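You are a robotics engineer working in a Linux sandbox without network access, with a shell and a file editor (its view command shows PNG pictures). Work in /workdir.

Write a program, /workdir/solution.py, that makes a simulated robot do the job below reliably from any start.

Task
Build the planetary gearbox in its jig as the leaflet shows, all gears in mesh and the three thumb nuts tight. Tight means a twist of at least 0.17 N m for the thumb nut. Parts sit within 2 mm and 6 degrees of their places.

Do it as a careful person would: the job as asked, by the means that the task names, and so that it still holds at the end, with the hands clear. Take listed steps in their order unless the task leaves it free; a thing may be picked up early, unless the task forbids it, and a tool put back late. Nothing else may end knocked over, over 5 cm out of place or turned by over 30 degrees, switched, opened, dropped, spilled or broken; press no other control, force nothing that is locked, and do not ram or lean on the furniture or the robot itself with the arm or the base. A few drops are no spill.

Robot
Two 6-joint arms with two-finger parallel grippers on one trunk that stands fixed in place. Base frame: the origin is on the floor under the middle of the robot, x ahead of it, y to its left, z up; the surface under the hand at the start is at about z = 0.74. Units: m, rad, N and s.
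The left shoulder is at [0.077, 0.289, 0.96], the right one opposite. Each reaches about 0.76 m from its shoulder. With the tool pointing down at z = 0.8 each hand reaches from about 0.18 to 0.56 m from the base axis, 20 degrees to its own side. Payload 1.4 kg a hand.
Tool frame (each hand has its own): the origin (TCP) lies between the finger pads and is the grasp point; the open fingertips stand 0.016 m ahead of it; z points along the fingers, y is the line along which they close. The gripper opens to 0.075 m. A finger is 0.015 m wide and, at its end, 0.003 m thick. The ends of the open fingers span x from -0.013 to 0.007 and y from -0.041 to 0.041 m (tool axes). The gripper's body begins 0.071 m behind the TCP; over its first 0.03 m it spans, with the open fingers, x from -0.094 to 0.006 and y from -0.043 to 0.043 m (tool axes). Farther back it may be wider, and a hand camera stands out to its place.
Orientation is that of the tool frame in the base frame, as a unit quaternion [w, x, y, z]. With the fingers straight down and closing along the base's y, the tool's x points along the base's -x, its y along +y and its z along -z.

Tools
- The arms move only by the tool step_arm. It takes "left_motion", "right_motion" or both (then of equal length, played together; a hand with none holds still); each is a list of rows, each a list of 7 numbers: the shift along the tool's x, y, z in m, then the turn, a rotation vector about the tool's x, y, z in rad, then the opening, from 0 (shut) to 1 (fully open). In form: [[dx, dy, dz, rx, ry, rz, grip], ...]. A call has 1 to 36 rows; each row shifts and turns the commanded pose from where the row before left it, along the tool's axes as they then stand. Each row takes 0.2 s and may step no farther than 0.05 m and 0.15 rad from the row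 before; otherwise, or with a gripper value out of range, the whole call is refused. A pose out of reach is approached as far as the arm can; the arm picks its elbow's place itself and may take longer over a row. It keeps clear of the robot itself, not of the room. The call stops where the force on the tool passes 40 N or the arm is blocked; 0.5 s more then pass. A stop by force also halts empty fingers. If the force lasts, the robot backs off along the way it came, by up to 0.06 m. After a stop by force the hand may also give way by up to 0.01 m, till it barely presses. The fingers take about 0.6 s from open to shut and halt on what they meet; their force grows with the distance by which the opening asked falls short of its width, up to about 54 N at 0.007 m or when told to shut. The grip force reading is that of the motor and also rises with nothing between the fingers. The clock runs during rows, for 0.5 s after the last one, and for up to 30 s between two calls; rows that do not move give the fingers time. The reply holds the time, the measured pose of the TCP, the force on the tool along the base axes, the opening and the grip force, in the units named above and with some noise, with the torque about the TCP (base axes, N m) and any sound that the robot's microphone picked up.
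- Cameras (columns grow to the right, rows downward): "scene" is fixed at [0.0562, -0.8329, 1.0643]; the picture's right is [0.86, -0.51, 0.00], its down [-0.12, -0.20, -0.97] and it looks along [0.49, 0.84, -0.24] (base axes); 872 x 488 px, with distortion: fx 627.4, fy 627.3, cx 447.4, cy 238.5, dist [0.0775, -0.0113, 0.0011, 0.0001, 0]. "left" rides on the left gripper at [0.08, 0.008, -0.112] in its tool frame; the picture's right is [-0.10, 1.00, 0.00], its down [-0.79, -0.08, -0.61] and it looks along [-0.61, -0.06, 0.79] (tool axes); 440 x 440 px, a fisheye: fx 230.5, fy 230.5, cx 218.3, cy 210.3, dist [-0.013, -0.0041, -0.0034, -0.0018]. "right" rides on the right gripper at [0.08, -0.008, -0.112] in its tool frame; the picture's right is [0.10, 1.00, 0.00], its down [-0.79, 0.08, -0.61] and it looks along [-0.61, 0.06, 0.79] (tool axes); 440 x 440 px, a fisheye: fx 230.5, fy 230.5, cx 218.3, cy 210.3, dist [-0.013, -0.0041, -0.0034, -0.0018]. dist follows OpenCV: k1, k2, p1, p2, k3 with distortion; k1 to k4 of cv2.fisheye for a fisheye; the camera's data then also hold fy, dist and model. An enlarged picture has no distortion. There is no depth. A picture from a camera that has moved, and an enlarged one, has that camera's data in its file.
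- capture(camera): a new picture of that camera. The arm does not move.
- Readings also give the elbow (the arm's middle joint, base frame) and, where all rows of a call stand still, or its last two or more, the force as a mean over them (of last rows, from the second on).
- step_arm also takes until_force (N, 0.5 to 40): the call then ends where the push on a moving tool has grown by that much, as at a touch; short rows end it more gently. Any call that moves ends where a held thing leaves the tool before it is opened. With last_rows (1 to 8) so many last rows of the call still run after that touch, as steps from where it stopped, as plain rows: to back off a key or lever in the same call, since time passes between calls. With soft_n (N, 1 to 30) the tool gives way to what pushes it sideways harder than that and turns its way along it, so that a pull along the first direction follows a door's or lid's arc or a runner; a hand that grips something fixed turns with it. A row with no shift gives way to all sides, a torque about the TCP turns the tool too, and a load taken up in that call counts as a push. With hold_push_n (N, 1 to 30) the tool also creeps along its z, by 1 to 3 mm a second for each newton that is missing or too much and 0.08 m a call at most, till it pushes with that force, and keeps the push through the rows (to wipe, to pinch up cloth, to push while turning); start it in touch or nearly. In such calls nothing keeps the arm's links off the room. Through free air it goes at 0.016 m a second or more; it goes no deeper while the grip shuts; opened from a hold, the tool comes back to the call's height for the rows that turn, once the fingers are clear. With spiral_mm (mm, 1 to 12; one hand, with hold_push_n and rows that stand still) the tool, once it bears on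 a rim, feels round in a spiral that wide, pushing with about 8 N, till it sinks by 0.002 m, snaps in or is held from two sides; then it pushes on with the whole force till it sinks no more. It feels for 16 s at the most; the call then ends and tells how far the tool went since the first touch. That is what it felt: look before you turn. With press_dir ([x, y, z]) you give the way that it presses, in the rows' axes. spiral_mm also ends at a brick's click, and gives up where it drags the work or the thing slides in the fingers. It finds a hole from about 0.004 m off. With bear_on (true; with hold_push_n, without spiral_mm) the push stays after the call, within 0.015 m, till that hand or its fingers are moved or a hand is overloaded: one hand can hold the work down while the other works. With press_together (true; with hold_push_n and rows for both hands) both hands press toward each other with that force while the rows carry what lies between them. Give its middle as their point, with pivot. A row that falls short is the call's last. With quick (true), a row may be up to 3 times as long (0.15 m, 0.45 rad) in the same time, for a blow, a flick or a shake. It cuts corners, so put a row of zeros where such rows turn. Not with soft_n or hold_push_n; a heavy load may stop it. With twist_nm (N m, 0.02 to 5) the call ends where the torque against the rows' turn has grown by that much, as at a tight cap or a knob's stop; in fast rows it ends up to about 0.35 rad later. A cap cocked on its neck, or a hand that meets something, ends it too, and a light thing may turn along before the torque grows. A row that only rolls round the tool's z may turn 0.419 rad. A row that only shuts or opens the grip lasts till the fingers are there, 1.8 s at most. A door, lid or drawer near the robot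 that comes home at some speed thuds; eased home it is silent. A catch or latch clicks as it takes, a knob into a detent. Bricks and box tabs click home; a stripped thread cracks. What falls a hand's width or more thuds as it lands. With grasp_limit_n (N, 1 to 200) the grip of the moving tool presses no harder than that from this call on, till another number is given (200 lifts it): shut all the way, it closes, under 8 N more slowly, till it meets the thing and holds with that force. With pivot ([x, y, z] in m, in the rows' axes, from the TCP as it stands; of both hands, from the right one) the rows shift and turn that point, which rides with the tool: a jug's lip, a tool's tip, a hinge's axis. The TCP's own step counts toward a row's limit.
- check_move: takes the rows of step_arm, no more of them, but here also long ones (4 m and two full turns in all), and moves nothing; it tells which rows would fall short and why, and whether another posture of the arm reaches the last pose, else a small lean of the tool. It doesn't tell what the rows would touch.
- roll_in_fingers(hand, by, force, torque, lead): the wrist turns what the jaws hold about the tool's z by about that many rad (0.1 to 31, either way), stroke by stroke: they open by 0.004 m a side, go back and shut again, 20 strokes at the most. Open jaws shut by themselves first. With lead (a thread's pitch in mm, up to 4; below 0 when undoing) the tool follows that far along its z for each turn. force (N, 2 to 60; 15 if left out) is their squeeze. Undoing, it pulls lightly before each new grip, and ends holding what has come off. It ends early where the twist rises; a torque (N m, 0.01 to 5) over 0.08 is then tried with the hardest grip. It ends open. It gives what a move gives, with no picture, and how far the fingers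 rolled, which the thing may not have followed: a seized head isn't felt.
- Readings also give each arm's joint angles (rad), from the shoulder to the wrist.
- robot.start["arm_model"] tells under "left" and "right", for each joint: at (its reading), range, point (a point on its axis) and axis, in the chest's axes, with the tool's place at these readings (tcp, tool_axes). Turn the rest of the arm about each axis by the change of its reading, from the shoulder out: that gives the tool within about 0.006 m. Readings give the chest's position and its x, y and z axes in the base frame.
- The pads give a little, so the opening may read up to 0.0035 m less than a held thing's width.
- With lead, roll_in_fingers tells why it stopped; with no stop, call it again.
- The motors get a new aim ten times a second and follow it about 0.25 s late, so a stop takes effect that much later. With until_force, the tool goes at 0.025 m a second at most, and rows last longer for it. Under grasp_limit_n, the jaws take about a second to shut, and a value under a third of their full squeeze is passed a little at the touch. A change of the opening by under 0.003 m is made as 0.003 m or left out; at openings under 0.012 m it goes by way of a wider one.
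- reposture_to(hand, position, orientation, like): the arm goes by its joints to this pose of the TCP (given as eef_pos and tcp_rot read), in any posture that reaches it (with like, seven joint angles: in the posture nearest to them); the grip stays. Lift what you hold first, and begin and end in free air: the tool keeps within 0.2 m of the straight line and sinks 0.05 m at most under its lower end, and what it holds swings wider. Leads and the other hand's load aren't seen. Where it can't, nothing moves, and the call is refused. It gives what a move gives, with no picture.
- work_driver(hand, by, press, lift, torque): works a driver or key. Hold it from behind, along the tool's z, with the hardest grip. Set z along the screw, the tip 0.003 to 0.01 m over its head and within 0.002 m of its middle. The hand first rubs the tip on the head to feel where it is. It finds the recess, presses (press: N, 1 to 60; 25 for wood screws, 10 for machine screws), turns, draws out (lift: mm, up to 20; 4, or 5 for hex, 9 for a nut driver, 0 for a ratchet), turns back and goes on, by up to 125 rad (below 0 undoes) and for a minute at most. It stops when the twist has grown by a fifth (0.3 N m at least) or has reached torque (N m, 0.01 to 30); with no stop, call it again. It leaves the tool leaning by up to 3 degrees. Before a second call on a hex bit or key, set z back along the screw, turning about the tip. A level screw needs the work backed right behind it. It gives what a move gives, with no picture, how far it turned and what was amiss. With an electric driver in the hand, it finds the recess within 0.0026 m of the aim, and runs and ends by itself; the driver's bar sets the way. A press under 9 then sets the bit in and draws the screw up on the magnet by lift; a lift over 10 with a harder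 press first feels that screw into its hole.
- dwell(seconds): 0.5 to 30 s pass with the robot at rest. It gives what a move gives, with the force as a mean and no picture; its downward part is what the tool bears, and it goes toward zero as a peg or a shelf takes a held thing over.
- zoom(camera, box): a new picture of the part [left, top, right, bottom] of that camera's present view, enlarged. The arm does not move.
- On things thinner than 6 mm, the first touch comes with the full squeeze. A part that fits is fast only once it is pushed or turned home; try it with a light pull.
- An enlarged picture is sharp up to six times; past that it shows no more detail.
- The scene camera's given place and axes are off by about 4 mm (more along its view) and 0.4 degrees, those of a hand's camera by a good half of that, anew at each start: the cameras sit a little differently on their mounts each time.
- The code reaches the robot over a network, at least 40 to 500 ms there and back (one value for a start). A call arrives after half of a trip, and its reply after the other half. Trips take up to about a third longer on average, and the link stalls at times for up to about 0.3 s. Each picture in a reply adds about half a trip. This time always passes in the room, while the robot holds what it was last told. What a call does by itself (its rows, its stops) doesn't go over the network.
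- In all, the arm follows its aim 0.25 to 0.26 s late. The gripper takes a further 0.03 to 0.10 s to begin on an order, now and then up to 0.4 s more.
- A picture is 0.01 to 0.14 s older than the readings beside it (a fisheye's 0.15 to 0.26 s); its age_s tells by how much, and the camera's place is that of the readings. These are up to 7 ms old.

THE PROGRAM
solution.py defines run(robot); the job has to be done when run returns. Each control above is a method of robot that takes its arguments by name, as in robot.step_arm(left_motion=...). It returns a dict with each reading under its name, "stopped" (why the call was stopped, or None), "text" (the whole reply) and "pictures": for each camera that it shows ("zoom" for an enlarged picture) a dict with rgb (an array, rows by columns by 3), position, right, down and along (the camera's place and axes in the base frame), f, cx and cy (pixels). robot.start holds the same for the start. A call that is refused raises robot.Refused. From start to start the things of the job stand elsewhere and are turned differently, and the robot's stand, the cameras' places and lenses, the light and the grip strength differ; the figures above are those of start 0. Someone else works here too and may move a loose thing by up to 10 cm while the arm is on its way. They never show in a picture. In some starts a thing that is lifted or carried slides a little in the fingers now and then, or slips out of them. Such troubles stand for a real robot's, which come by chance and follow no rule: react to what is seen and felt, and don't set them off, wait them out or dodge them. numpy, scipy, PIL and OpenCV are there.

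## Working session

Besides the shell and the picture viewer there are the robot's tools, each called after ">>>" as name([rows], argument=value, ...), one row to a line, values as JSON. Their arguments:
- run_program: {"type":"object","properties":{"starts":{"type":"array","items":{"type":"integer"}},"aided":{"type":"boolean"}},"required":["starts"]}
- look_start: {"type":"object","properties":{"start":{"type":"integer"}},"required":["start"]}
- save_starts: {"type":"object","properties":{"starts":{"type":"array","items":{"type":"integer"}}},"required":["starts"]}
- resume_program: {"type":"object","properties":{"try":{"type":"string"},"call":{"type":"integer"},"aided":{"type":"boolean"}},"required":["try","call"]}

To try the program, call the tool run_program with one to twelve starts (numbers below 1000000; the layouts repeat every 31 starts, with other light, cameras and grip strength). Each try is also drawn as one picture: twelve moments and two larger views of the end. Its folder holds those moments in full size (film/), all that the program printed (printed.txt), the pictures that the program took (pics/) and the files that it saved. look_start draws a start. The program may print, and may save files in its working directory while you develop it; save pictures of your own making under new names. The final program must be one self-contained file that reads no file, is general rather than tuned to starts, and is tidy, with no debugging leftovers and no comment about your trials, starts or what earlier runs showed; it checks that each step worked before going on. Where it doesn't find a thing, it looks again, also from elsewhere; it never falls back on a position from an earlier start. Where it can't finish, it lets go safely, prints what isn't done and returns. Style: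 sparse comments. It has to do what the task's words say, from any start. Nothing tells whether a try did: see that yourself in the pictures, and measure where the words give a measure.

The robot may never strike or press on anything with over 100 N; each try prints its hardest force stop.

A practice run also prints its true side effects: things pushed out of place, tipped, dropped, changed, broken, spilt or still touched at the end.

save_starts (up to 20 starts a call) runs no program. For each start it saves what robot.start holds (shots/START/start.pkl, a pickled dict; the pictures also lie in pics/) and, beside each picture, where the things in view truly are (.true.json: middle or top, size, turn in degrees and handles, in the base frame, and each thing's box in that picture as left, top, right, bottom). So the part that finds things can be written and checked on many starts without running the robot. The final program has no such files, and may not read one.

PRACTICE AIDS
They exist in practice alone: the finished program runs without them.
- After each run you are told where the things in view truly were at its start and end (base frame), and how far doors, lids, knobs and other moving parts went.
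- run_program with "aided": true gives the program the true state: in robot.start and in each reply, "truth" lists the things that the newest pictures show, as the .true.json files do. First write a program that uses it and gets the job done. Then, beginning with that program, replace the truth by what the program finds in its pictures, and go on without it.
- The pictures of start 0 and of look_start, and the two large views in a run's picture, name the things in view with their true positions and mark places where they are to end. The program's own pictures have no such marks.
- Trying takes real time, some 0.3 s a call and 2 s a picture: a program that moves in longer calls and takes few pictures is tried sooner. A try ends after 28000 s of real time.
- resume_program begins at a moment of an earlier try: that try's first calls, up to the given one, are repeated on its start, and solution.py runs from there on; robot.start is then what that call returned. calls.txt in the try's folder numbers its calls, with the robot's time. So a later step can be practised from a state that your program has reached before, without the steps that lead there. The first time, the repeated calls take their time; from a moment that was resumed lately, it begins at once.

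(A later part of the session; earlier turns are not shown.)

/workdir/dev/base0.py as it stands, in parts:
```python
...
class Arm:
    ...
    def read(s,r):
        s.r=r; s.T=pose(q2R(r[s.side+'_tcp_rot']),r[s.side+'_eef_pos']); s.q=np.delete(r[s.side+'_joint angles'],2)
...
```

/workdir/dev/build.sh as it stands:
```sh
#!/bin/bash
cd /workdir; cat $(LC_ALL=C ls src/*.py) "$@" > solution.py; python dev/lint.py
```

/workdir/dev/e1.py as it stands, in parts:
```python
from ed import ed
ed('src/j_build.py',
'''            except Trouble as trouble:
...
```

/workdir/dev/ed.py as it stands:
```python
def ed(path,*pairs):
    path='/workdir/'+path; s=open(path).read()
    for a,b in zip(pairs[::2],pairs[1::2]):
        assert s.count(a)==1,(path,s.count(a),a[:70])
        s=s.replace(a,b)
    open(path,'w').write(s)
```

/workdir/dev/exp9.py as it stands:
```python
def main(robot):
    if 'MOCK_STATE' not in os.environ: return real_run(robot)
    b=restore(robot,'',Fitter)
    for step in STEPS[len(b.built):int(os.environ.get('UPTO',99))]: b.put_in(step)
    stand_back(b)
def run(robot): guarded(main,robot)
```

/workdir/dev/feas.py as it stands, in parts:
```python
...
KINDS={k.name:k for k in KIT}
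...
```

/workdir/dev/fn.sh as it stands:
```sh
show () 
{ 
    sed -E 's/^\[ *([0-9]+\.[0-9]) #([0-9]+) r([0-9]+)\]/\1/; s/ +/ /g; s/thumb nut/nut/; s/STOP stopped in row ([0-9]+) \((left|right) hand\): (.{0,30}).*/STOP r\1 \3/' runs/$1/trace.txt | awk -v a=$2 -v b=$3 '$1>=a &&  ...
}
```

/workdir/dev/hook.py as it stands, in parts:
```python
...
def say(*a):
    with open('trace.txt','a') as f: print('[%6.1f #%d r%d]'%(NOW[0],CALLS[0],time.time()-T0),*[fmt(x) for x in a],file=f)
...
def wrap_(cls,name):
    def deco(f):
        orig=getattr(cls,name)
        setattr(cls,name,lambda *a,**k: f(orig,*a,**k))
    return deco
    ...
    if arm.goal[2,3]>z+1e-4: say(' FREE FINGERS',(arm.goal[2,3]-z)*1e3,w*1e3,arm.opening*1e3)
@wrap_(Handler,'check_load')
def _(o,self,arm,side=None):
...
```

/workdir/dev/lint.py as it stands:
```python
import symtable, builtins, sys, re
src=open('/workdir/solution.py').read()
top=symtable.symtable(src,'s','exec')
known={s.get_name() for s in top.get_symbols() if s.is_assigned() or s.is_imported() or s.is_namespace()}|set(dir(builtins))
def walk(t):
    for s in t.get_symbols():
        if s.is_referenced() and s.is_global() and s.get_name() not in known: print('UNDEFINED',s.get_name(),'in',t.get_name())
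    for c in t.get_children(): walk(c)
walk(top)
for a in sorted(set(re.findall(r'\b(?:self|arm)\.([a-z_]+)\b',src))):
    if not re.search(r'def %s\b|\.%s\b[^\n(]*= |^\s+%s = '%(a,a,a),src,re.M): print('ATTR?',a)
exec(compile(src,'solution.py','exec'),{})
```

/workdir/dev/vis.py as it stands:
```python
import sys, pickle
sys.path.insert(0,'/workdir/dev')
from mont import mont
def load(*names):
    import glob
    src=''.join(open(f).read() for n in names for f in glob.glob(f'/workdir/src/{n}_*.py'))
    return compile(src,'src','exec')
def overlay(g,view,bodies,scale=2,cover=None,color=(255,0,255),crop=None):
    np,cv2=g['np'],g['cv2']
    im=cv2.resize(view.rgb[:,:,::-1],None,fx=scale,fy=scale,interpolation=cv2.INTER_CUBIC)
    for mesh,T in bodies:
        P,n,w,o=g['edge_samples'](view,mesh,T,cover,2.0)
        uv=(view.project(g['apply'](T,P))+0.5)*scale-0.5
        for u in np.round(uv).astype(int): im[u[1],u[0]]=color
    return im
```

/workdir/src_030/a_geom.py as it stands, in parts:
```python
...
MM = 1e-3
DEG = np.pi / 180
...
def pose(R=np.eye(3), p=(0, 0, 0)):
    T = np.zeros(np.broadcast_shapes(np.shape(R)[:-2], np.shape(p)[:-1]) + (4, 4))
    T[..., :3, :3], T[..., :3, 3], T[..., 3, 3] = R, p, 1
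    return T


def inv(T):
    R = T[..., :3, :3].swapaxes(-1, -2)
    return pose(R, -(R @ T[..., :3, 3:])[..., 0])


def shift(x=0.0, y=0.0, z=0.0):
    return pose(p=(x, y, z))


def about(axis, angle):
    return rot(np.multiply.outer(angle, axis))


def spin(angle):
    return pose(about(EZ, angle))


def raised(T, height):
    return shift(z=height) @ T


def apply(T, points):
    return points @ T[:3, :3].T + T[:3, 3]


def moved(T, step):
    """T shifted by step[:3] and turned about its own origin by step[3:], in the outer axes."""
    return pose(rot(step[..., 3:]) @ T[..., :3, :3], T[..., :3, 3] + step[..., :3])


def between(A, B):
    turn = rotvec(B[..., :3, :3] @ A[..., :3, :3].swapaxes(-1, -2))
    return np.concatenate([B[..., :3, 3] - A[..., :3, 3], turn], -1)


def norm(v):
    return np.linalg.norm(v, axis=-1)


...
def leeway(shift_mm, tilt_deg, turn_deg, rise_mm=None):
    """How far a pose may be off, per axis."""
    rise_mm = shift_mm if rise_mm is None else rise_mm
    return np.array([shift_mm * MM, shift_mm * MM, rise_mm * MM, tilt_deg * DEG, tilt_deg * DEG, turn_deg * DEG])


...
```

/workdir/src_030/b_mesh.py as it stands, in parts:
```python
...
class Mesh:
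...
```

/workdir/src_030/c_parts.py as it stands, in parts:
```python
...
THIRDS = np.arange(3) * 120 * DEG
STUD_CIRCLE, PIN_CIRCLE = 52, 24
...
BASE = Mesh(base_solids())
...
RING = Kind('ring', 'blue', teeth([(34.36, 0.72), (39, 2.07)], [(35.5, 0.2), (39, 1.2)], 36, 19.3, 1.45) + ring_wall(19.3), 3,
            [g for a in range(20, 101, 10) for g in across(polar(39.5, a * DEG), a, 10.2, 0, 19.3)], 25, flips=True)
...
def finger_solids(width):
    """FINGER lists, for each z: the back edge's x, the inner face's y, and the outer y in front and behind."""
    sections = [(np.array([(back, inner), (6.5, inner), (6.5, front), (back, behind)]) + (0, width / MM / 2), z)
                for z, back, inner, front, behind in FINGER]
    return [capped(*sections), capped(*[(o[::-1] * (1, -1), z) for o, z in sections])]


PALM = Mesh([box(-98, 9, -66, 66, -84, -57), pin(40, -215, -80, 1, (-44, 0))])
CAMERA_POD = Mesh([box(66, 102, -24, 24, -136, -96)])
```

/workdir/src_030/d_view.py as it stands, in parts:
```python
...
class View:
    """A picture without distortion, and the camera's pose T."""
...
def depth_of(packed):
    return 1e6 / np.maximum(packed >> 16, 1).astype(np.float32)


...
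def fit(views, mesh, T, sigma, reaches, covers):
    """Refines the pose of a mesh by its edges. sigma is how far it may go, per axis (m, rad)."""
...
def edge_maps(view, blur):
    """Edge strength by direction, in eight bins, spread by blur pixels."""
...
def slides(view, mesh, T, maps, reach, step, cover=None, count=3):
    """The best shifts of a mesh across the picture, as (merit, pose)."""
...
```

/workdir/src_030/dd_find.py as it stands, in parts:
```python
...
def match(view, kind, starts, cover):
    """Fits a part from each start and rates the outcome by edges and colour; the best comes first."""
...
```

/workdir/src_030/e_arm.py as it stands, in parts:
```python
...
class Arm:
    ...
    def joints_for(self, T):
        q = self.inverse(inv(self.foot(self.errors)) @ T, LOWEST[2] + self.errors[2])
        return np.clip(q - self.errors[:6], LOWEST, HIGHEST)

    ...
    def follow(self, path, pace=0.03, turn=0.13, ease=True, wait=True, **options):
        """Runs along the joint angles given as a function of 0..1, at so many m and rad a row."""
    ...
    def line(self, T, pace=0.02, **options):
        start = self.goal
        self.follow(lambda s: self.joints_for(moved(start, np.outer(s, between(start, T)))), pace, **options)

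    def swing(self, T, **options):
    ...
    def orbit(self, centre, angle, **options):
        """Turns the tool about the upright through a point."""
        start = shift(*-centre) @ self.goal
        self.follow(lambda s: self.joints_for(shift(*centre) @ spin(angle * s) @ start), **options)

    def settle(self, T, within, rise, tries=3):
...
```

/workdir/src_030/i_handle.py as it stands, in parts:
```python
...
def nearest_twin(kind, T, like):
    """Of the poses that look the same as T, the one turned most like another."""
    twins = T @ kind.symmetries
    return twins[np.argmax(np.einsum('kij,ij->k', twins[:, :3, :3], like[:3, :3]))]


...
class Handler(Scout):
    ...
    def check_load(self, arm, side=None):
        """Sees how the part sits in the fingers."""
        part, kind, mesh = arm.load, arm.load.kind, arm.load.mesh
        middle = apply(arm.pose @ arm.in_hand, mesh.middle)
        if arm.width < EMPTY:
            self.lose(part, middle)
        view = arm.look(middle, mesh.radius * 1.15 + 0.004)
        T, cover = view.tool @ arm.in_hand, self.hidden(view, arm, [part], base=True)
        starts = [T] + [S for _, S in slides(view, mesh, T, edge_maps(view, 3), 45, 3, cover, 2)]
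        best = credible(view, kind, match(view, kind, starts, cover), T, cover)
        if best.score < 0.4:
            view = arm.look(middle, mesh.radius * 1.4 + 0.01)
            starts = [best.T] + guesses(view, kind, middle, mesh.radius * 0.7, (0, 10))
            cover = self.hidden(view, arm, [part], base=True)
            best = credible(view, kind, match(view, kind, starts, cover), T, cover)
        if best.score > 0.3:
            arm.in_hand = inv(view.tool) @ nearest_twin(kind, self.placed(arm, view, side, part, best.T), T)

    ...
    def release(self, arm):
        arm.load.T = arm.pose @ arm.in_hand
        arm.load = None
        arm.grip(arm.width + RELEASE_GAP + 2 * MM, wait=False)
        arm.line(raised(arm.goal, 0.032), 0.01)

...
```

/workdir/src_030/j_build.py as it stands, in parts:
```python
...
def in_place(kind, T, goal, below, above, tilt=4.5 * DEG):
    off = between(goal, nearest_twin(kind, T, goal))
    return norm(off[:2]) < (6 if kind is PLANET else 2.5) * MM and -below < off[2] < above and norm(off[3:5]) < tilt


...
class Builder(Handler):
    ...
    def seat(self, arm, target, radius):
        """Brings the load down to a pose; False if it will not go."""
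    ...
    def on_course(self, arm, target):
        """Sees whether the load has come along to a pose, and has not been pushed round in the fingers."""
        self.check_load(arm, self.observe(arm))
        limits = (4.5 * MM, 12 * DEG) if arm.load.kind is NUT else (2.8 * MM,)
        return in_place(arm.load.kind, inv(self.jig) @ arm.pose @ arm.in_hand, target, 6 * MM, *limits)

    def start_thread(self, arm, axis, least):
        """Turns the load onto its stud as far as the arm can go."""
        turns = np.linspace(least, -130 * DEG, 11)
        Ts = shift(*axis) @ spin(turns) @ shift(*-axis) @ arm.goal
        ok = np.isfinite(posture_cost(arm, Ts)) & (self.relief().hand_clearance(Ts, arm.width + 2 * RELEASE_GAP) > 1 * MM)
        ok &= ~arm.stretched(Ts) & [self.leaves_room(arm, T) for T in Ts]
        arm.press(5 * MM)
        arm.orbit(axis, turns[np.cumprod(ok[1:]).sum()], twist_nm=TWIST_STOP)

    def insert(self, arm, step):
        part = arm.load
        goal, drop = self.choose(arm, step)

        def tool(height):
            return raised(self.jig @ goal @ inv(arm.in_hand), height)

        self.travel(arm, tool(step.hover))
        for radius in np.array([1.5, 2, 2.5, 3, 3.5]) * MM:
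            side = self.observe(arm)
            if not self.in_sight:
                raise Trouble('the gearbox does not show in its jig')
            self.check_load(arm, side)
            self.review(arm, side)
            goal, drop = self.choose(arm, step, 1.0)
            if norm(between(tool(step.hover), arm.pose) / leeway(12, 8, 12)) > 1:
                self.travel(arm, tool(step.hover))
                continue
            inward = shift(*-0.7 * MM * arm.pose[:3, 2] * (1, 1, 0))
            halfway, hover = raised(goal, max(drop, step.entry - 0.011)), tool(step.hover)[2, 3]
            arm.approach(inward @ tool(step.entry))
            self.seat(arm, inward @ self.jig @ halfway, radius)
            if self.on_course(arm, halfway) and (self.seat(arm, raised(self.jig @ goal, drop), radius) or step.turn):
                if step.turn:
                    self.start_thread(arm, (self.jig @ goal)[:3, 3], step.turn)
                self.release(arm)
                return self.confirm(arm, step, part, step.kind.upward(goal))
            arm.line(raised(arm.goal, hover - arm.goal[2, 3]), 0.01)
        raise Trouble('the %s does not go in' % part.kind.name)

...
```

```bash
cd /workdir; cat dev/show.py; cat > dev/t55.py <<'EOF'
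import sys,pickle,glob,time; sys.path.insert(0,'/workdir/dev')
from feas import *
def view_of(run,n):
    d=pickle.load(open(glob.glob(f'/workdir/runs/{run}/v/{n:03d}_*.pkl')[0],'rb'))
    v=View(cv2.imdecode(d['rgb'],1),d['f'],*d['centre'],d['T']); v.tool=d['tool']
    hand=v.cover([(m,v.tool) for m in (Mesh(finger_solids(d['width'])),PALM,CAMERA_POD)]); v.hand=cv2.erode(depth_of(hand),np.ones((7,7)))
    return v,d
def mm6(d): return np.round(np.r_[d[:3]*1e3,d[3:]/DEG],1)
if __name__=='__main__':
    v,d=view_of('030_start183',158); T=d['bodies'][0][1]; jig=d['jig']
    cover=np.minimum(v.hand,cv2.erode(depth_of(v.cover([(KINDS[n].mesh,jig@P) for n,P in d['built']]+[(BASE,jig)])),np.ones((3,3))))
    H=inv(v.tool)@T; ch=np.array([1.1,5.9,-3.1,-0.2,-0.2,2.9])*np.r_[MM,MM,MM,DEG,DEG,DEG]
    E=v.tool@moved(H,-ch); print('expected in jig',mm6(between(jig,E)),'found',mm6(between(jig,T)))
    for reaches,sig in (((16,11,7,5,3),leeway(5,12,12)),((7,5,3),leeway(5,12,12)),((5,3),leeway(2,3,3)),((11,7,5,3),leeway(2,3,3))):
        f=fit([v],RING.mesh,E,sig,reaches,[cover]); print(reaches,'%.2f'%f.score,int(f.count),mm6(between(jig,f.T)))
    lug=apply(T,np.array([[STUD_CIRCLE*MM*np.cos(a),STUD_CIRCLE*MM*np.sin(a),0.01] for a in THIRDS])); near=lug[np.argmin(norm(lug-v.T[:3,3]))]
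    for a in range(-16,17,2):
        S=shift(*near)@spin(a*DEG)@shift(*-near)@T; f=fit([v],RING.mesh,S,leeway(5,12,12),(7,5,3),[cover]); print(a,'%.2f'%f.score,int(f.count),mm6(between(jig,f.T)))
EOF
OMP_NUM_THREADS=1 python dev/t55.py
```

```text
# python dev/show.py RUN n1 n2 ... [size=400] [cols=4] [raw=1]
from vis import *
import glob
exec(load('a','b','c','d'))
M={k.name:k.mesh for k in KIT}; M['base']=BASE
def getview(run,n):
    d=pickle.load(open(glob.glob(f'{run}/v/{int(n):03d}_*.pkl')[0],'rb'))
    w=View(cv2.imdecode(d['rgb'],1),d['f'],*d['centre'],d['T']); w.tool=d['tool']
    w.hand=cv2.erode(depth_of(w.cover([(Mesh(finger_solids(d['width'])),w.tool),(PALM,w.tool)])),np.ones((7,7)))
    return w,d
if __name__=='__main__':
    o=dict(size=400,cols=4,raw=0); ns=[]
    for a in sys.argv[2:]:
        if '=' in a: o[a.split('=')[0]]=int(a.split('=')[1])
        elif '-' in a: ns+=range(int(a.split('-')[0]),int(a.split('-')[1])+1)
        else: ns.append(int(a))
    ims=[]
    for n in ns:
        w,d=getview(sys.argv[1],n); B=[(M[m],T) for m,T in d['bodies']]
        cover=np.minimum(w.hand,depth_of(w.cover(B))+0.001)
        for b in ([[]] if o['raw']==1 else [[],B] if o['raw']==2 else [B]):
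            im=overlay(globals(),w,b,o['size']/440,cover)
            cv2.putText(im,'%d t%.0f'%(n,d['time']),(2,12),0,0.45,(255,255,0),1); ims.append(im)
    mont(ims,'dev/a.png',o['cols'],1)
expected in jig [-1.6  3.5 59.9  0.9 -0.1  0.6] found [ 1.   9.5 61.5  2.1 -1.9 -1.5]
(16, 11, 7, 5, 3) 0.42 947 [-2.5  5.8 61.   0.9  0.3 -1.1]
(7, 5, 3) 0.42 942 [-2.6  5.9 61.   0.9  0.2 -1.1]
(5, 3) 0.41 955 [-2.3  5.3 60.8  0.8  0.1 -0.9]
(11, 7, 5, 3) 0.41 964 [-2.3  5.4 60.9  0.8  0.1 -1.1]
-16 0.32 1043 [-12.5   4.5  61.6   0.9   0.3 -16.9]
-14 0.32 1025 [-11.6   4.6  61.6   1.   -0.2 -16.1]
-12 0.32 978 [ -8.9   5.2  61.4   1.2  -0.2 -13.1]
-10 0.35 958 [ -7.8   5.2  61.2   1.6  -1.  -12.2]
-8 0.43 924 [-5.9  6.4 61.2  0.8  1.4 -9.2]
-6 0.44 926 [-4.9  6.5 61.4  0.7  0.9 -8.2]
-4 0.60 922 [-2.4  7.7 61.4  1.2 -0.1 -5.4]
-2 0.48 943 [-1.7  8.3 61.7  1.2 -0.5 -4. ]
0 0.46 934 [ 1.   9.5 61.4  2.2 -1.7 -1.5]
2 0.37 940 [ 2.7  9.8 62.2  1.6 -2.7  0.3]
4 0.39 912 [ 4.  11.7 61.7  2.8 -2.9  2.1]
6 0.34 888 [ 6.2 12.3 62.3  1.8 -2.9  4.8]
8 0.35 874 [ 6.6 13.2 61.9  1.9 -1.8  5.8]
10 0.33 827 [ 8.7 14.4 62.4  1.2 -1.7  8.5]
12 0.34 840 [ 9.6 15.6 62.4  1.4 -1.6 10. ]
14 0.29 841 [11.4 16.6 62.5  1.1 -1.7 12.5]
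16 0.31 847 [12.3 18.3 62.4  1.7 -1.8 14.1]
```

```bash
cd /workdir; cat > dev/t56.py <<'EOF'
import sys,pickle,glob,time,re; sys.path.insert(0,'/workdir/dev')
from t55 import *
kind=KINDS[sys.argv[1]]; rows=[]; t0=time.time()
for f in sorted(sum((glob.glob('runs/%s*/v/*_held_%s.pkl'%(r,kind.name.replace(' ','_'))) for r in sys.argv[2:]),[])):
    run,n=f.split('/')[1],int(f.split('/')[3].split('_')[0])
    v,d=view_of(run,n); T=d['bodies'][0][1]; jig=d['jig']
    cover=np.minimum(v.hand,cv2.erode(depth_of(v.cover([(KINDS[n].mesh,jig@P) for n,P in d['built']]+[(BASE,jig)])),np.ones((3,3))))
    b=fit([v],kind.mesh,T,leeway(5,12,12),(3,),[cover])
    if b.score<0.3: continue
    c=v.tool[:3,3]; tall=T[:3,2]
    starts=[shift(*c)@pose(about(tall,a*DEG))@shift(*-c)@T for a in (-6,-3,3,6)]
    m=match(v,kind,starts,cover)[0]; dd=mm6(between(T,nearest_twin(kind,m.T,T)))
    rows.append(b.score)
    if m.score>b.score+0.03: print(run,n,'t%.0f'%d['time'],'%.2f -> %.2f'%(b.score,m.score),dd,flush=True)
print(len(rows),np.percentile(rows,[5,25,50,75]),time.time()-t0)
EOF
export OMP_NUM_THREADS=1; (python dev/t56.py ring 030 029 > /tmp/r1.txt &  python dev/t56.py spider 030 029 > /tmp/r2.txt; python dev/t56.py crank 030 >> /tmp/r2.txt;python dev/t56.py "output carrier" 030 >> /tmp/r2.txt; python dev/t56.py "middle carrier" 030 >> /tmp/r2.txt; wait); cat /tmp/r1.txt /tmp/r2.txt
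```

```text
029_start164 276 t906 0.42 -> 0.52 [-0.1  0.1  0.   0.8  0.1  6.9]
029_start165 143 t466 0.43 -> 0.62 [ 2.7  2.5 -0.2  1.4 -1.2  4.1]
029_start165 145 t472 0.43 -> 0.61 [ 3.2  2.2 -0.4  1.4 -1.3  4.1]
029_start165 146 t478 0.45 -> 0.68 [ 0.1  3.5 -0.3  1.9  0.3  3.7]
029_start183 165 t417 0.46 -> 0.60 [-3.4 -1.4  0.2 -1.   1.7 -4. ]
029_start183 170 t430 0.46 -> 0.60 [-3.4 -1.9 -0.  -0.9  1.9 -4. ]
029_start183 174 t433 0.46 -> 0.61 [-3.4 -1.9 -0.1 -1.   1.9 -4. ]
029_start183 179 t447 0.46 -> 0.60 [-3.3 -2.  -0.1 -1.   1.9 -4. ]
029_start183 183 t450 0.46 -> 0.61 [-3.3 -2.   0.  -1.1  1.9 -4. ]
029_start183 188 t462 0.46 -> 0.61 [-3.3 -2.1 -0.1 -1.   2.  -3.9]
029_start183 192 t465 0.46 -> 0.61 [-3.4 -1.7  0.2 -1.1  1.7 -3.9]
029_start183 197 t479 0.45 -> 0.61 [-3.3 -2.2 -0.1 -1.1  2.  -3.9]
029_start183 201 t482 0.44 -> 0.60 [-3.3 -2.  -0.2 -1.   2.  -4. ]
029_start183 206 t496 0.46 -> 0.62 [-3.3 -2.1  0.  -1.1  1.7 -3.9]
029_start183 207 t501 0.46 -> 0.62 [-3.3 -1.9  0.1 -1.1  1.8 -4. ]
029_start183 208 t506 0.45 -> 0.58 [-3.6 -1.2  0.2 -0.9  1.9 -3.8]
029_start183 220 t557 0.41 -> 0.46 [ 3.   0.4 -1.4 -1.3 -1.5 -2.1]
029_start184 537 t2251 0.54 -> 0.62 [ 0.1  0.   0.6  0.2 -0.8 -0. ]
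030_start183 158 t391 0.47 -> 0.60 [-3.4 -1.8 -0.1 -0.9  1.9 -3.9]
030_start183 163 t403 0.47 -> 0.60 [-3.3 -1.9  0.  -1.   1.7 -4. ]
030_start183 167 t406 0.47 -> 0.59 [-3.3 -2.  -0.  -1.   1.8 -4. ]
030_start183 172 t419 0.47 -> 0.58 [-3.3 -2.   0.1 -1.   1.6 -4. ]
030_start183 176 t422 0.46 -> 0.57 [-3.4 -1.7 -0.1 -0.8  1.8 -4.1]
030_start183 181 t435 0.47 -> 0.58 [-3.4 -1.9  0.  -1.   1.6 -4. ]
030_start183 185 t438 0.47 -> 0.58 [-3.4 -1.8  0.2 -1.1  1.6 -4. ]
030_start183 190 t451 0.49 -> 0.59 [-3.4 -1.8  0.3 -1.1  1.5 -3.9]
030_start183 194 t454 0.48 -> 0.58 [-3.4 -1.7  0.2 -1.   1.6 -3.9]
030_start183 199 t469 0.48 -> 0.59 [-3.3 -1.8  0.3 -1.1  1.4 -4. ]
030_start183 200 t474 0.48 -> 0.59 [-3.4 -1.7  0.3 -1.2  1.4 -4. ]
030_start183 304 t769 0.44 -> 0.60 [ 0.5 -2.5 -0.1 -1.9 -0.  -6.9]
030_start183 309 t790 0.44 -> 0.58 [ 1.  -1.9  0.3 -1.6 -0.8 -8. ]
030_start183 313 t794 0.45 -> 0.59 [ 0.6 -1.8  0.1 -1.9 -0.2 -8. ]
030_start183 318 t822 0.45 -> 0.58 [ 1.9 -3.2 -0.3 -2.  -0.6 -6.6]
030_start183 322 t825 0.46 -> 0.61 [ 2.2 -3.3 -0.5 -2.1 -0.6 -6.8]
030_start183 327 t840 0.49 -> 0.54 [ 0.8 -2.2 -1.1 -0.8  1.3 -4.5]
030_start183 331 t844 0.50 -> 0.54 [ 0.7 -2.1 -0.2 -1.   0.1 -4.4]
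030_start183 336 t861 0.49 -> 0.55 [ 1.2 -2.2 -0.4 -1.   0.1 -4.9]
030_start183 340 t864 0.50 -> 0.58 [ 0.6 -2.  -0.4 -0.9  0.4 -4.5]
030_start183 345 t879 0.49 -> 0.53 [ 1.  -2.1 -0.7 -0.6  0.7 -4.9]
030_start183 346 t885 0.49 -> 0.60 [-0.1 -2.  -0.  -0.9  0.1 -4.1]
030_start183 347 t891 0.48 -> 0.54 [-2.1 -2.  -0.5 -0.3  1.4 -6. ]
030_start184 254 t850 0.40 -> 0.51 [ 3.2  2.2 -0.1  1.1 -1.4  3.9]
243 [0.45362886 0.5383271  0.5840883  0.62353073] 109.23798084259033
38 [0.47225198 0.52573101 0.60945252 0.63150276] 9.215527057647705
22 [0.49441791 0.5424958  0.56919542 0.60305623] 6.174314498901367
24 [0.54087777 0.57213392 0.60252825 0.65072453] 7.508643388748169
27 [0.45807002 0.48935087 0.52588375 0.55412148] 8.464637517929077
```

```bash
cd /workdir; cat > /tmp/t.py <<'EOF'
import sys; sys.path.insert(0,'/workdir/dev')
from t55 import *
import re
for run,n in (('030_start183',158),('029_start183',165),('030_start183',304),('029_start165',143),('030_start184',254),('029_start164',276)):
    v,d=view_of(run,n); T=d['bodies'][0][1]; jig=d['jig']
    l=[l for l in open(f'runs/{run}/trace.txt') if f'held v{n} ' in l][0]; ch=np.array(l.split('change [')[1].split(']')[0].split(),float)*np.r_[MM,MM,MM,DEG,DEG,DEG]
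    cover=np.minimum(v.hand,cv2.erode(depth_of(v.cover([(KINDS[n].mesh,jig@P) for n,P in d['built']]+[(BASE,jig)])),np.ones((3,3))))
    E=v.tool@moved(inv(v.tool)@T,-ch); c=v.tool[:3,3]
    print(run,n,mm6(ch),['%.2f'%match(v,RING,[shift(*c)@spin(a*DEG)@shift(*-c)@E],cover)[0].score for a in range(-12,13,3)])
EOF
OMP_NUM_THREADS=1 python /tmp/t.py; sed -n '/^RING/,/^SPIDER/p' src/c_parts.py; sed -n '/^class Kind/,/^def /p' src/c_parts.py
```

```text
030_start183 158 [ 1.1  5.9 -3.1 -0.2 -0.2  2.9] ['0.45', '0.45', '0.60', '0.60', '0.60', '0.52', '0.39', '0.45', '0.39']
029_start183 165 [ 1.3  4.8 -1.8 -0.2 -0.2  2. ] ['0.44', '0.44', '0.60', '0.60', '0.43', '0.51', '0.40', '0.40', '0.35']
030_start183 304 [ 3.   3.2 -4.6  0.5  0.5  2.2] ['0.43', '0.60', '0.60', '0.60', '0.43', '0.43', '0.42', '0.33', '0.35']
029_start165 143 [ 1.7 -2.4 -1.5  0.9 -0.1 -1.8] ['0.31', '0.35', '0.35', '0.42', '0.42', '0.62', '0.63', '0.62', '0.42']
030_start184 254 [-0.2 -3.3 -6.1  0.8 -1.  -2.1] ['0.30', '0.34', '0.34', '0.40', '0.40', '0.44', '0.53', '0.52', '0.43']
029_start164 276 [ 0.9  0.8 -0.3 -1.2  0.7 -1. ] ['0.33', '0.34', '0.38', '0.39', '0.39', '0.43', '0.46', '0.45', '0.44']
RING = Kind('ring', 'blue', teeth([(34.36, 0.72), (39, 2.07)], [(35.5, 0.2), (39, 1.2)], 36, 19.3, 1.45) + ring_wall(19.3), 3,
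            [g for a in range(20, 101, 10) for g in across(polar(39.5, a * DEG), a, 10.2, 0, 19.3)], 25, flips=True)
MIDDLE_CARRIER = Kind('middle carrier', 'white', carrier_arms() + [holed(circle(12), polygon(6.17, 6, 24), 0.8, 4.45)], 3,
                      carrier_grips(0.5, 0.5), 30)
INPUT_SUN = Kind('input sun', 'red', gear(13) + [pin(6.05, 9, 21.4, 0.3, skin='body'), hexagon(5, 20, 32, 1)], 6,
                 [Grip((0, 0), a, 26.5, 0, 13) for a in (15, 45)] + [Grip((0, 0), 0, 10, 21.4, 31, cost=1.0)], 38)
SPIDER = Kind('spider', 'teal', spider_solids(), 3,
class Kind:
    """A sort of part. It looks the same order times in a turn, and rights itself from a tilt of steady degrees."""

    def __init__(self, name, colour, solids, order, grips, steady, flips=False):
        self.name, self.colour, self.mesh, self.order, self.grips = name, colour, Mesh(solids), order, grips
        self.steady = steady * DEG
        self.colours = {skin: shade for skin, shade in (('body', colour), ('brass', 'brass')) if skin in self.mesh.skins}
        self.bottom, self.top = self.mesh.points[:, 2].min(), self.mesh.points[:, 2].max()
        self.turns = spin(2 * np.pi * np.arange(order) / order)
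        self.flips, self.over = flips, pose(rot(EX * np.pi), EZ * self.top)
        self.symmetries = np.concatenate([self.turns, self.turns @ self.over]) if flips else self.turns
        self.cloud = self.mesh.surface(1 * MM)
        self.grasps = self.aspects = None

    def upward(self, T):
        return T @ self.over if self.flips and T[2, 2] < 0 else T


def across(at, angle, *sizes, **cost):
```

```bash
cd /workdir; cat > /tmp/e2.py <<'EOF'
import sys; sys.path.insert(0,'/workdir/dev')
from ed import ed
ed('src/i_handle.py','''        starts = [T] + [S for _, S in slides(view, mesh, T, edge_maps(view, 3), 45, 3, cover, 2)]
''','''        starts = [T] + [S for _, S in slides(view, mesh, T, edge_maps(view, 3), 45, 3, cover, 2)]
        starts += [swivelled(T, view.tool[:3, 3], a * DEG) for a in (-6, 6) if kind is RING]
''')
ed('src/a_geom.py','''def raised(T, height):''','''def swivelled(T, centre, angle):
    """T turned about the upright through a point."""
    return shift(*centre) @ spin(angle) @ shift(*-centre) @ T


def raised(T, height):''')
ed('src/j_build.py','''shift(*axis) @ spin(turns) @ shift(*-axis) @ arm.goal''','''swivelled(arm.goal, axis, turns)''')
ed('src/e_arm.py','''        """Turns the tool about the upright through a point."""
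        start = shift(*-centre) @ self.goal
        self.follow(lambda s: self.joints_for(shift(*centre) @ spin(angle * s) @ start), **options)
''','''        start = self.goal
        self.follow(lambda s: self.joints_for(swivelled(start, centre, angle * s)), **options)
''')
EOF
cd dev; python /tmp/e2.py; cd ..; . dev/fn.sh; grep -E "TRUE (output car|planet|middle sun)" runs/030_start177/trace.txt | awk '$2>245 && $2<283' | cut -c1-110 | head -20;  echo; show 030_start209 500 560 "jig v|approach"; grep -E "TRUE (middle car|planet|input sun)" runs/030_start209/trace.txt | awk '$2>505 && $2<545' | cut -c1-110 | head -30
```

```text
[ 257.0 #200 r636]     TRUE output carrier [1.7 12.9 2.5] yaw -63 tilt 5
[ 257.0 #200 r636]     TRUE middle sun gear [-5.3 8.8 23.4] yaw -101 tilt 5
[ 257.0 #200 r636]     TRUE planet gear [16.5 21.2 16.5] yaw -69 tilt 4
[ 260.8 #201 r645]     TRUE output carrier [1.7 12.9 2.5] yaw -65 tilt 1
[ 260.8 #201 r645]     TRUE middle sun gear [-4.3 10.8 22.5] yaw -103 tilt 1
[ 260.8 #201 r645]     TRUE planet gear [17.5 21.2 14.5] yaw -71 tilt 1
[ 262.3 #206 r671]     TRUE output carrier [0.5 13.5 13.0] yaw -65 tilt 2
[ 262.3 #206 r671]     TRUE middle sun gear [-4.4 10.4 33.9] yaw -102 tilt 2
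[ 262.3 #206 r671]     TRUE planet gear [-25.6 24.0 33.0] yaw 46 tilt 11
[ 262.3 #206 r671]     TRUE planet gear [16.4 20.8 27.0] yaw -70 tilt 2
[ 264.9 #211 r707]     TRUE output carrier [2.3 8.1 20.0] yaw -6 tilt 5
[ 264.9 #211 r707]     TRUE middle sun gear [2.4 4.1 41.0] yaw -44 tilt 5
[ 264.9 #211 r707]     TRUE planet gear [-20.4 -6.4 37.0] yaw 107 tilt 2
[ 264.9 #211 r707]     TRUE planet gear [4.9 27.1 31.1] yaw -12 tilt 5
[ 271.4 #216 r735]     TRUE output carrier [6.6 8.7 20.6] yaw -3 tilt 1
[ 271.4 #216 r735]     TRUE middle sun gear [6.6 2.7 41.6] yaw -41 tilt 1
[ 271.4 #216 r735]     TRUE planet gear [8.3 26.8 33.5] yaw -9 tilt 1
[ 274.6 #217 r745]     TRUE output carrier [5.7 6.7 21.6] yaw -3 tilt 8
[ 274.6 #217 r745]     TRUE middle sun gear [4.7 -1.3 41.6] yaw -40 tilt 8
[ 274.6 #217 r745]     TRUE planet gear [6.3 23.7 36.5] yaw -9 tilt 8

500.0 lower [-0.6 0.4 17.2 0.3 -0.2 -0.3] -> [-0.9 0.4 -0.5 0.3 -0.1 -0.2] F [-0.6 -0.9 0.9]
501.0 picked width 25.5 [-0.4 1.1 -0.4 0.4 -0.1 -0.1] [-0.7 -0.9 0.5]
501.0 goal [14.4 19.7 25.3 -118.1] drop 0.00 lean 42 slack 0.78
508.6 held v217 planet edge 0.49 width 25.5 change [-1.1 0.9 1.6 -0.3 0.0 -0.0]
508.6 goal [14.2 19.6 25.3 -117.8] drop 0.00 lean 42 slack 0.80
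517.3 lower [0.5 0.4 13.3 0.3 -0.1 0.1] -> [4.7 3.7 4.2 1.4 -1.7 0.4] F [-0.7 -0.1 5.8]
521.0 WIGGLE 1.50 [3.5 3.9 1.8 1.6 -1.9 1.3] F [2.2 1.5 2.7]
523.3 lower [3.5 3.9 5.9 1.6 -1.9 1.3] -> [4.5 4.5 4.3 1.3 -1.9 1.0] F [-4.1 -1.3 5.4]
523.3 held v222 planet edge 0.40 width 25.5 change [0.1 0.1 -0.1 0.0 0.6 -0.2]
523.3 OFF COURSE [4.4 6.0 6.2 0.7 -1.7 1.5]
526.5 held v226 planet edge 0.48 width 25.5 change [-0.2 0.0 0.2 0.1 -0.6 0.2]
526.5 goal [15.2 18.4 25.3 -123.3] drop 0.00 lean 42 slack 0.83
536.4 lower [-0.2 -0.1 12.7 0.0 0.1 -0.2] -> [7.9 4.4 3.9 1.5 -2.3 0.1] F [1.2 0.3 5.3]
540.2 WIGGLE 2.00 [5.3 3.9 1.4 1.8 -2.5 0.6] F [2.7 1.1 3.2]
542.7 lower [5.3 3.9 5.3 1.8 -2.5 0.6] -> [6.3 5.9 3.5 1.5 -2.2 0.5] F [-1.5 -0.3 5.1]
542.7 held v231 planet edge 0.44 width 25.5 change [0.3 -0.1 -0.5 0.1 0.1 0.0]
542.7 OFF COURSE [8.2 4.5 7.1 1.4 -2.3 0.4]
545.3 held v235 planet edge 0.49 width 25.5 change [-0.2 0.1 0.3 -0.1 0.0 -0.0]
545.3 goal [14.7 18.8 25.3 -120.3] drop 0.00 lean 42 slack 0.82
552.5 lower [-0.5 -0.5 11.3 -0.1 0.2 -0.2] -> [-0.6 -1.2 0.3 0.0 0.1 -0.0] F [0.4 0.7 1.3]
552.5 held v240 planet edge 0.42 width 25.5 change [-0.0 -0.0 -0.1 1.0 -0.2 0.6]
552.5 on course [-1.4 0.4 1.9 -0.1 -0.4 -1.1]
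554.2 lower [-1.6 0.5 3.6 -0.1 -0.4 -1.1] -> [-1.0 -0.6 -0.7 0.1 -0.2 -0.1] F [-3.4 -0.1 0.6]
554.2 release tilt 0 lean 42
556.5 identify v243 planet OK edge 0.57 col 0.79 n 249 tilt 0 [13.5 18.3 31.2] low 803.6
556.5 PLACED planet [-1.0 -0.2 -0.3 -0.2 0.1 0.7]
556.5 CHECKPOINT 11 475
556.5 === STEP 12 ring
559.6 mesh error 1.16
559.6 PICK ring left lean 42 in part 42 tilt 0 w 10.20 slack 0.95
[ 510.8 #419 r1089]     TRUE planet gear [27.2 17.0 46.0] yaw -59 tilt 0
[ 514.6 #424 r1104]     TRUE middle carrier [21.0 3.1 30.0] yaw -38 tilt 9
[ 514.6 #424 r1104]     TRUE input sun gear [18.9 0.1 43.0] yaw 150 tilt 9
[ 514.6 #424 r1104]     TRUE planet gear [27.6 -23.0 35.0] yaw -120 tilt 9
[ 514.6 #424 r1104]     TRUE planet gear [37.1 7.9 13.1] yaw 107 tilt 6
[ 514.6 #424 r1104]     TRUE planet gear [14.6 -26.8 15.9] yaw -101 tilt 5
[ 514.6 #424 r1104]     TRUE planet gear [-3.8 10.5 14.9] yaw 140 tilt 5
[ 514.6 #424 r1104]     TRUE planet gear [-5.0 2.5 35.9] yaw -62 tilt 9
[ 514.6 #424 r1104]     TRUE planet gear [32.2 20.9 41.1] yaw -58 tilt 2
[ 516.5 #426 r1113]     TRUE middle carrier [22.0 5.1 30.0] yaw -39 tilt 13
[ 516.5 #426 r1113]     TRUE input sun gear [20.0 2.1 44.0] yaw 149 tilt 13
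[ 516.5 #426 r1113]     TRUE planet gear [27.6 -21.0 36.0] yaw -120 tilt 13
[ 516.5 #426 r1113]     TRUE planet gear [-4.0 4.4 35.9] yaw -64 tilt 13
[ 521.0 #428 r1146]     TRUE middle carrier [22.0 3.1 30.0] yaw -40 tilt 9
[ 521.0 #428 r1146]     TRUE input sun gear [18.9 0.1 43.0] yaw 149 tilt 9
[ 521.0 #428 r1146]     TRUE planet gear [26.6 -23.0 35.0] yaw -121 tilt 9
[ 521.0 #428 r1146]     TRUE planet gear [-5.0 3.5 35.9] yaw -65 tilt 9
[ 522.6 #430 r1155]     TRUE middle carrier [22.0 4.1 30.0] yaw -41 tilt 12
[ 522.6 #430 r1155]     TRUE input sun gear [19.9 1.1 44.0] yaw 148 tilt 12
[ 522.6 #430 r1155]     TRUE planet gear [27.6 -22.0 36.0] yaw -122 tilt 12
[ 522.6 #430 r1155]     TRUE planet gear [-4.0 4.4 36.9] yaw -66 tilt 12
[ 523.3 #435 r1172]     TRUE middle carrier [18.9 2.6 30.6] yaw -41 tilt 0
[ 523.3 #435 r1172]     TRUE input sun gear [14.8 -2.4 43.5] yaw 149 tilt 0
[ 523.3 #435 r1172]     TRUE planet gear [23.6 -24.5 33.6] yaw -122 tilt 0
[ 523.3 #435 r1172]     TRUE planet gear [37.1 8.4 15.7] yaw 107 tilt 0
[ 523.3 #435 r1172]     TRUE planet gear [13.7 -26.4 15.5] yaw -101 tilt 0
[ 523.3 #435 r1172]     TRUE planet gear [-4.9 10.8 15.5] yaw 139 tilt 0
[ 523.3 #435 r1172]     TRUE planet gear [-8.1 1.8 33.4] yaw -66 tilt 0
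[ 523.3 #435 r1172]     TRUE planet gear [27.9 18.4 52.7] yaw -58 tilt 0
[ 526.5 #440 r1180]     TRUE planet gear [28.7 12.7 45.6] yaw -64 tilt 0
```

```bash
cd /workdir; cat > /tmp/e3.py <<'EOF'
import sys; sys.path.insert(0,'/workdir/dev')
from ed import ed
ed('src/j_build.py','''    def start_thread(self, arm, axis, least):''','''    def wedged(self, arm, step, goal):
        """Whether the load has gone in askew, so that lifting it would drag along what it sits on."""
        T = inv(self.jig) @ arm.pose @ arm.in_hand
        near, straight = (in_place(step.kind, T, goal, 6 * MM, step.entry - 5 * MM, tilt * DEG) for tilt in (20, 4.5))
        return near and not straight

    def start_thread(self, arm, axis, least):''','''            if self.on_course(arm, halfway) and (self.seat(arm, raised(self.jig @ goal, drop), radius) or step.turn):
                if step.turn:
                    self.start_thread(arm, (self.jig @ goal)[:3, 3], step.turn)
                self.release(arm)
''','''            down = self.on_course(arm, halfway) and (self.seat(arm, raised(self.jig @ goal, drop), radius) or step.turn)
            if down and step.turn:
                self.start_thread(arm, (self.jig @ goal)[:3, 3], step.turn)
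            if down or self.wedged(arm, step, goal):
                self.release(arm)
''')
EOF
cd dev; python /tmp/e3.py; cd ..; . dev/fn.sh; show 030_start212 268 292 "jig v"; grep -E "TRUE (output b)" runs/030_start212/trace.txt | cut -c1-110 | head; echo; show 030_start209 1195 1330 "jig v|approach|lower|goal"
```

```text
268.1 lower [0.7 0.4 18.0 0.3 0.1 0.2] -> [1.6 0.1 -0.3 0.2 -0.0 0.2] F [-0.8 0.2 1.6]
269.3 picked width 25.5 [1.8 -0.3 -0.3 0.0 -0.1 0.3] [-0.8 0.8 1.2]
269.3 goal [23.4 6.3 7.2 18.9] drop 0.00 lean 42 slack 0.71
274.6 held v122 planet edge 0.58 width 25.5 change [0.2 1.5 1.4 0.1 0.0 0.1]
274.6 goal [23.6 6.6 7.2 17.1] drop 0.00 lean 42 slack 0.73
281.1 approach [0.5 -0.1 2.1 -0.1 -0.3 -0.1] calls 6
282.6 STOP r3 the force on the tool changed 
282.6 lower [0.5 -0.0 13.1 -0.1 -0.3 -0.1] -> [3.3 -1.0 8.5 -0.1 -1.3 0.2] F [-0.5 0.0 1.4]
286.4 WIGGLE 1.50 [-0.3 1.2 -0.5 -0.0 -0.3 0.4] F [4.2 -2.2 2.5]
287.6 STOP r1 the force on the tool changed 
287.6 lower [-0.3 1.2 8.1 -0.0 -0.3 0.4] -> [0.3 0.3 5.6 -0.2 0.2 0.1] F [1.0 -1.9 -0.4]
291.4 WIGGLE 1.50 [-3.0 1.5 -4.5 0.4 -0.2 0.7] F [4.3 -2.1 -1.2]
[ 117.9 #83 r211]     TRUE output bearing [12.7 -6.8 15.0] yaw -15 tilt 0
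[ 124.3 #88 r221]     TRUE output bearing [12.4 -5.2 11.3] yaw -12 tilt 1
[ 127.2 #91 r254]     TRUE output bearing [13.4 -6.2 6.3] yaw -11 tilt 2
[ 137.7 #102 r281]     TRUE output bearing [9.3 -7.3 9.7] yaw -11 tilt 0
[ 141.7 #107 r293]     TRUE output bearing [11.3 -7.4 6.7] yaw -10 tilt 0
[ 145.4 #113 r312]     TRUE output bearing [10.0 -7.0 0.8] yaw -11 tilt 0
[ 281.1 #227 r748]     TRUE output bearing [10.1 -7.5 2.2] yaw -19 tilt 4
[ 282.6 #228 r780]     TRUE output bearing [10.1 -7.5 1.2] yaw -18 tilt 1
[1496.5 #1107 r4712]     TRUE output bearing [11.2 -2.5 1.2] yaw -15 tilt 0

1198.1 NUT v428 0.58 z 45.11 [0.1 -0.2] tilt 0.4 jig [573.3 -28.9]
1204.4 STOP r4 the torque grew by the amount 
1204.4 orbit -112 got -17 [0.7 -0.0 -1.1] F [-2.3 2.8 -1.7] twist -0.097 w 23.0
1207.2 NUT v431 0.57 z 45.04 [-0.0 -0.6] tilt 0.7 jig [573.0 -29.3]
1212.7 orbit -3 got -2 [1.7 -0.0 1.5] F [2.6 -4.8 3.5] twist 0.274 w 23.8
1213.5 orbit -3 got -3 [2.0 0.5 1.2] F [2.4 -3.3 2.6] twist 0.256 w 23.8
1214.2 orbit -3 got -2 [2.0 0.8 1.1] F [2.0 -3.1 1.5] twist 0.234 w 23.8
1215.0 orbit -3 got -2 [2.1 0.6 1.3] F [3.7 -2.7 2.0] twist 0.314 w 23.8
1215.8 orbit -3 got -2 [2.2 1.0 0.9] F [2.5 -2.9 1.6] twist 0.351 w 23.8
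1215.8 TIGHT
1217.9 CHECKPOINT 15 963
1217.9 === STEP 16 nut
1217.9 PICK nut left lean 55 in part 126 tilt 179 w 24.20 slack 1.07
1225.0 identify v432 nut OK edge 0.61 col 0.41 n 476 tilt 179 [-174.8 -181.4 -31.4] low 736.2
1231.3 picked width 23.5 [1.1 -1.6 0.8 -0.2 -0.1 0.1] [-2.0 2.2 1.2]
1231.3 SET DOWN nut
1234.1 held v433 nut edge 0.67 width 23.5 change [0.0 -0.1 -0.4 -0.5 0.4 -0.8]
1241.6 held v434 nut edge 0.65 width 23.5 change [0.3 -0.0 -0.6 -2.2 -0.3 -1.2]
1243.7 STOP r4 the force on the tool changed 
1243.7 release tilt 83 lean 43
1246.1 identify v435 nut OK edge 0.76 col 0.71 n 331 tilt 91 [-95.5 7.6 -8.1] low 754.2
1246.1 PICK nut left lean 14 in part 105 tilt 91 w 24.20 slack 0.42
1249.1 identify v436 nut OK edge 0.61 col 0.74 n 411 tilt 90 [-93.4 7.7 -8.2] low 754.2
1254.6 picked width 23.5 [0.3 -1.5 -0.8 0.2 0.1 -0.1] [-2.0 1.2 0.2]
1254.6 SET DOWN nut
1256.6 held v437 nut edge 0.48 width 23.5 change [-1.8 1.5 1.4 0.3 -0.3 1.0]
1259.9 held v438 nut edge 0.46 width 23.5 change [0.1 0.0 -0.2 -0.1 0.1 -0.0]
1262.7 STOP r1 the force on the tool changed 
1262.7 release tilt 86 lean 19
1265.1 identify v439 nut OK edge 0.61 col 0.78 n 286 tilt 90 [-92.5 107.7 -8.0] low 754.6
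1265.1 PICK nut left lean 20 in part 70 tilt 90 w 24.20 slack 0.32
1273.4 identify v440 nut OK edge 0.71 col 0.73 n 407 tilt 90 [-91.9 105.7 -7.7] low 755.0
1281.2 picked width 23.8 [-0.0 -0.8 0.8 -0.2 -0.5 0.1] [4.3 -1.3 0.7]
1281.2 SET DOWN nut
1283.2 held v441 nut edge 0.56 width 23.8 change [3.8 0.0 0.9 10.7 0.4 4.0]
1284.5 held v442 nut edge 0.56 width 23.8 change [0.1 0.0 -0.1 0.6 -0.1 0.4]
1292.5 release tilt 27 lean 43
1294.7 identify v443 nut no edge 0.15 col 0.00 n 183 tilt 94 [-105.1 101.6 -24.6] low 737.7
1294.7 TROUBLE the nut is not where it was thought to be
1294.7 SURVEY ['nut']
1298.2 identify v444 nut OK edge 0.57 col 0.40 n 194 tilt 7 [-180.5 124.9 -10.6] low 756.2
1298.2 scan v445 [-100.0 110.0 -15.1]
1298.2 lacking []
1298.2 PICK nut right lean 42 in part 49 tilt 7 w 24.20 slack 0.98
1307.5 identify v446 nut no edge 0.15 col 0.35 n 455 tilt 117 [-175.4 127.8 -20.6] low 740.4
1307.5 NOT PICKED width 54.2
1307.5 TROUBLE the nut is not where it was thought to be
1307.5 SURVEY ['nut']
1312.2 identify v447 nut OK edge 0.54 col 0.26 n 211 tilt 2 [-177.0 121.5 -25.5] low 741.9
1312.2 scan v448 [-180.5 124.9 -15.0]
1312.2 lacking []
1312.2 PICK nut right lean 47 in part 49 tilt 2 w 24.20 slack 0.96
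1315.7 identify v449 nut OK edge 0.58 col 0.74 n 475 tilt 0 [-173.1 121.6 -29.7] low 737.9
1322.0 picked width 23.5 [0.3 0.4 -0.4 0.1 -0.2 -0.1] [0.7 0.1 -0.5]
1329.8 held v453 nut edge 0.49 width 23.5 change [-0.2 -0.4 -0.5 0.4 -0.2 0.1]
```

```bash
cd /workdir; dev/build.sh dev/hook.py dev/exp9.py; grep -n "TABLE_EDGE\b" src/c_parts.py; cat > dev/lay.py <<'EOF'
import glob,pickle,re,collections
L=collections.defaultdict(list); X={}
for d in sorted(glob.glob('/workdir/runs/0[2-9]*_start*')):
    r,s=map(int,re.findall(r'(\d+)_start(\d+)',d)[0])
    if r<23: continue
    try: S=pickle.load(open(d+'/state_s.pkl','rb')); X[s%31]=S['jig'][:2,3]
    except Exception: pass
    try: p=open(d+'/printed.txt').read(); t=open(d+'/trace.txt').read().strip().split('\n')[-1]
    except Exception: continue
    L[s%31].append('%d/%d:%s%s'%(r,s,'' if 'is built' in p else 'FAIL',t[1:7].strip().split('.')[0]))
for k in sorted(range(31),key=lambda k:X.get(k,[0])[0]): print(k,'%.3f %.3f'%tuple(X.get(k,(0,0))),*L[k])
EOF
python dev/lay.py
```

```text
ATTR? told
7:TABLE_EDGE = -0.222           # from the jig's middle
17 0.436 -0.128 23/17:1717
2 0.444 0.020 27/126:1623
25 0.449 -0.067 29/180:1635
12 0.483 0.012 23/12:1572
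16 0.485 0.031 23/16:1501
0 0.486 -0.042 23/0:FAIL1602 25/0:FAIL1289 26/0:FAIL1570 27/124:1696 29/155:1515
4 0.488 -0.081 23/4:1624
18 0.492 0.037 27/142:FAIL2712 29/173:1534
14 0.492 0.064 23/14:1817
1 0.493 0.020 30/187:1814
3 0.498 -0.080 30/189:1473
21 0.528 -0.129 23/21:1675
19 0.530 -0.075 27/143:1659 30/205:1925
8 0.531 0.027 27/132:FAIL2579 29/163:2394
24 0.535 -0.027 23/24:1859
11 0.538 -0.029 30/197:1867
10 0.539 -0.092 29/165:2152
27 0.539 -0.030 27/151:1634 30/213:1703
29 0.546 -0.064 27/153:1906 29/184:FAIL3029 30/184:2138
28 0.548 -0.080 27/152:1517 29/183:FAIL1748 30/183:1985
7 0.554 -0.119 23/7:1552
23 0.575 -0.027 30/209:1703
26 0.581 0.026 27/150:FAIL1505 28/150:FAIL106 29/181:1880 30/212:1844
6 0.583 -0.130 30/192:FAIL3799
5 0.584 0.029 23/5:1967 29/160:2118
30 0.584 -0.074 27/154:1845 30/216:FAIL663
20 0.586 -0.144 27/144:1731
13 0.587 -0.091 23/13:2181
9 0.588 -0.076 29/164:2399
15 0.592 0.010 23/15:1779 29/170:1842
22 0.595 -0.140 27/146:1892 29/177:FAIL5 30/177:FAIL1106
```

```bash
cd /workdir; export OMP_NUM_THREADS=1; (timeout 560 python dev/mock.py runs/030_start212/state_s.pkl a > /tmp/ma.txt 2>&1 & timeout 560 python dev/mock.py runs/030_start216/state_s.pkl b > /tmp/mb.txt 2>&1; wait); tail -3 /tmp/ma.txt /tmp/mb.txt; for m in a b; do grep -E "STEP|TROUBLE|CRASH|END" mock/$m/trace.txt | cut -c1-80 | tail -8; done
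```

```text
[ 235.4 #327 r67] === STEP 11 planet
[ 264.7 #351 r73] === STEP 12 ring
[ 288.6 #379 r81] === STEP 13 spider
[ 314.6 #402 r87] === STEP 14 thumb nut
[ 566.7 #583 r116] === STEP 15 thumb nut
[ 815.2 #759 r143] === STEP 16 thumb nut
[1135.9 #1050 r194] === STEP 17 crank
[1164.4 #1074 r203] END cpu 197.41
[ 257.2 #335 r67] === STEP 11 planet
[ 308.4 #372 r76] === STEP 12 ring
[ 333.1 #400 r85] === STEP 13 spider
[ 358.3 #423 r90] === STEP 14 thumb nut
[ 601.8 #590 r117] === STEP 15 thumb nut
[ 861.4 #779 r147] === STEP 16 thumb nut
[1145.4 #1005 r182] === STEP 17 crank
[1170.3 #1029 r192] END cpu 188.20tail: option used in invalid context -- 3
```

```bash
cd /workdir; python - <<'EOF'
s=open('dev/hook.py').read()
s=s.replace("@wrap_(Handler,'check_load')","""CLEAR=[0,0]
@wrap_(Bench,'clear')
def _(o,self,arm,Ts,relief):
    r=o(self,arm,Ts,relief); CLEAR[:]=r.min(),r.argmin()/len(r),Ts[:,2,3].max(); return r
@wrap_(Bench,'cross')
def _(o,self,arm,T,relief):
    o(self,arm,T,relief)
    if CLEAR[0]<=0.01: say(' CROSS NOT CLEAR',arm.name,CLEAR[0]*1e3,CLEAR[1],CLEAR[2],T[:3,3]*1e3)
@wrap_(Builder,'wedged')
def _(o,self,*a):
    r=o(self,*a)
    if r: say(' WEDGED')
    return r
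@wrap_(Handler,'check_load')""",1)
open('dev/hook.py','w').write(s)
EOF
dev/build.sh dev/hook.py dev/exp9.py; export OMP_NUM_THREADS=1; (UPTO=16 timeout 560 python dev/mock.py runs/030_start177/state_s.pkl a > /tmp/ma.txt 2>&1 & UPTO=16 timeout 560 python dev/mock.py runs/030_start187/state_s.pkl b > /tmp/mb.txt 2>&1; wait);  for m in a b; do grep -E "CROSS|WEDG|TROUBLE|CRASH|END" mock/$m/trace.txt | cut -c1-120 | tail -8; done
```

```text
ATTR? told
[ 338.9 #402 r90] TROUBLE the ring is not where it was thought to be
[ 343.9 #410 r93] TROUBLE the ring is not where it was thought to be
[ 348.5 #418 r97] TROUBLE the ring is not where it was thought to be
[ 353.1 #426 r100] TROUBLE the ring is not where it was thought to be
[ 937.4 #854 r180] END cpu 177.21
[ 773.8 #664 r139] END cpu 136.42
```

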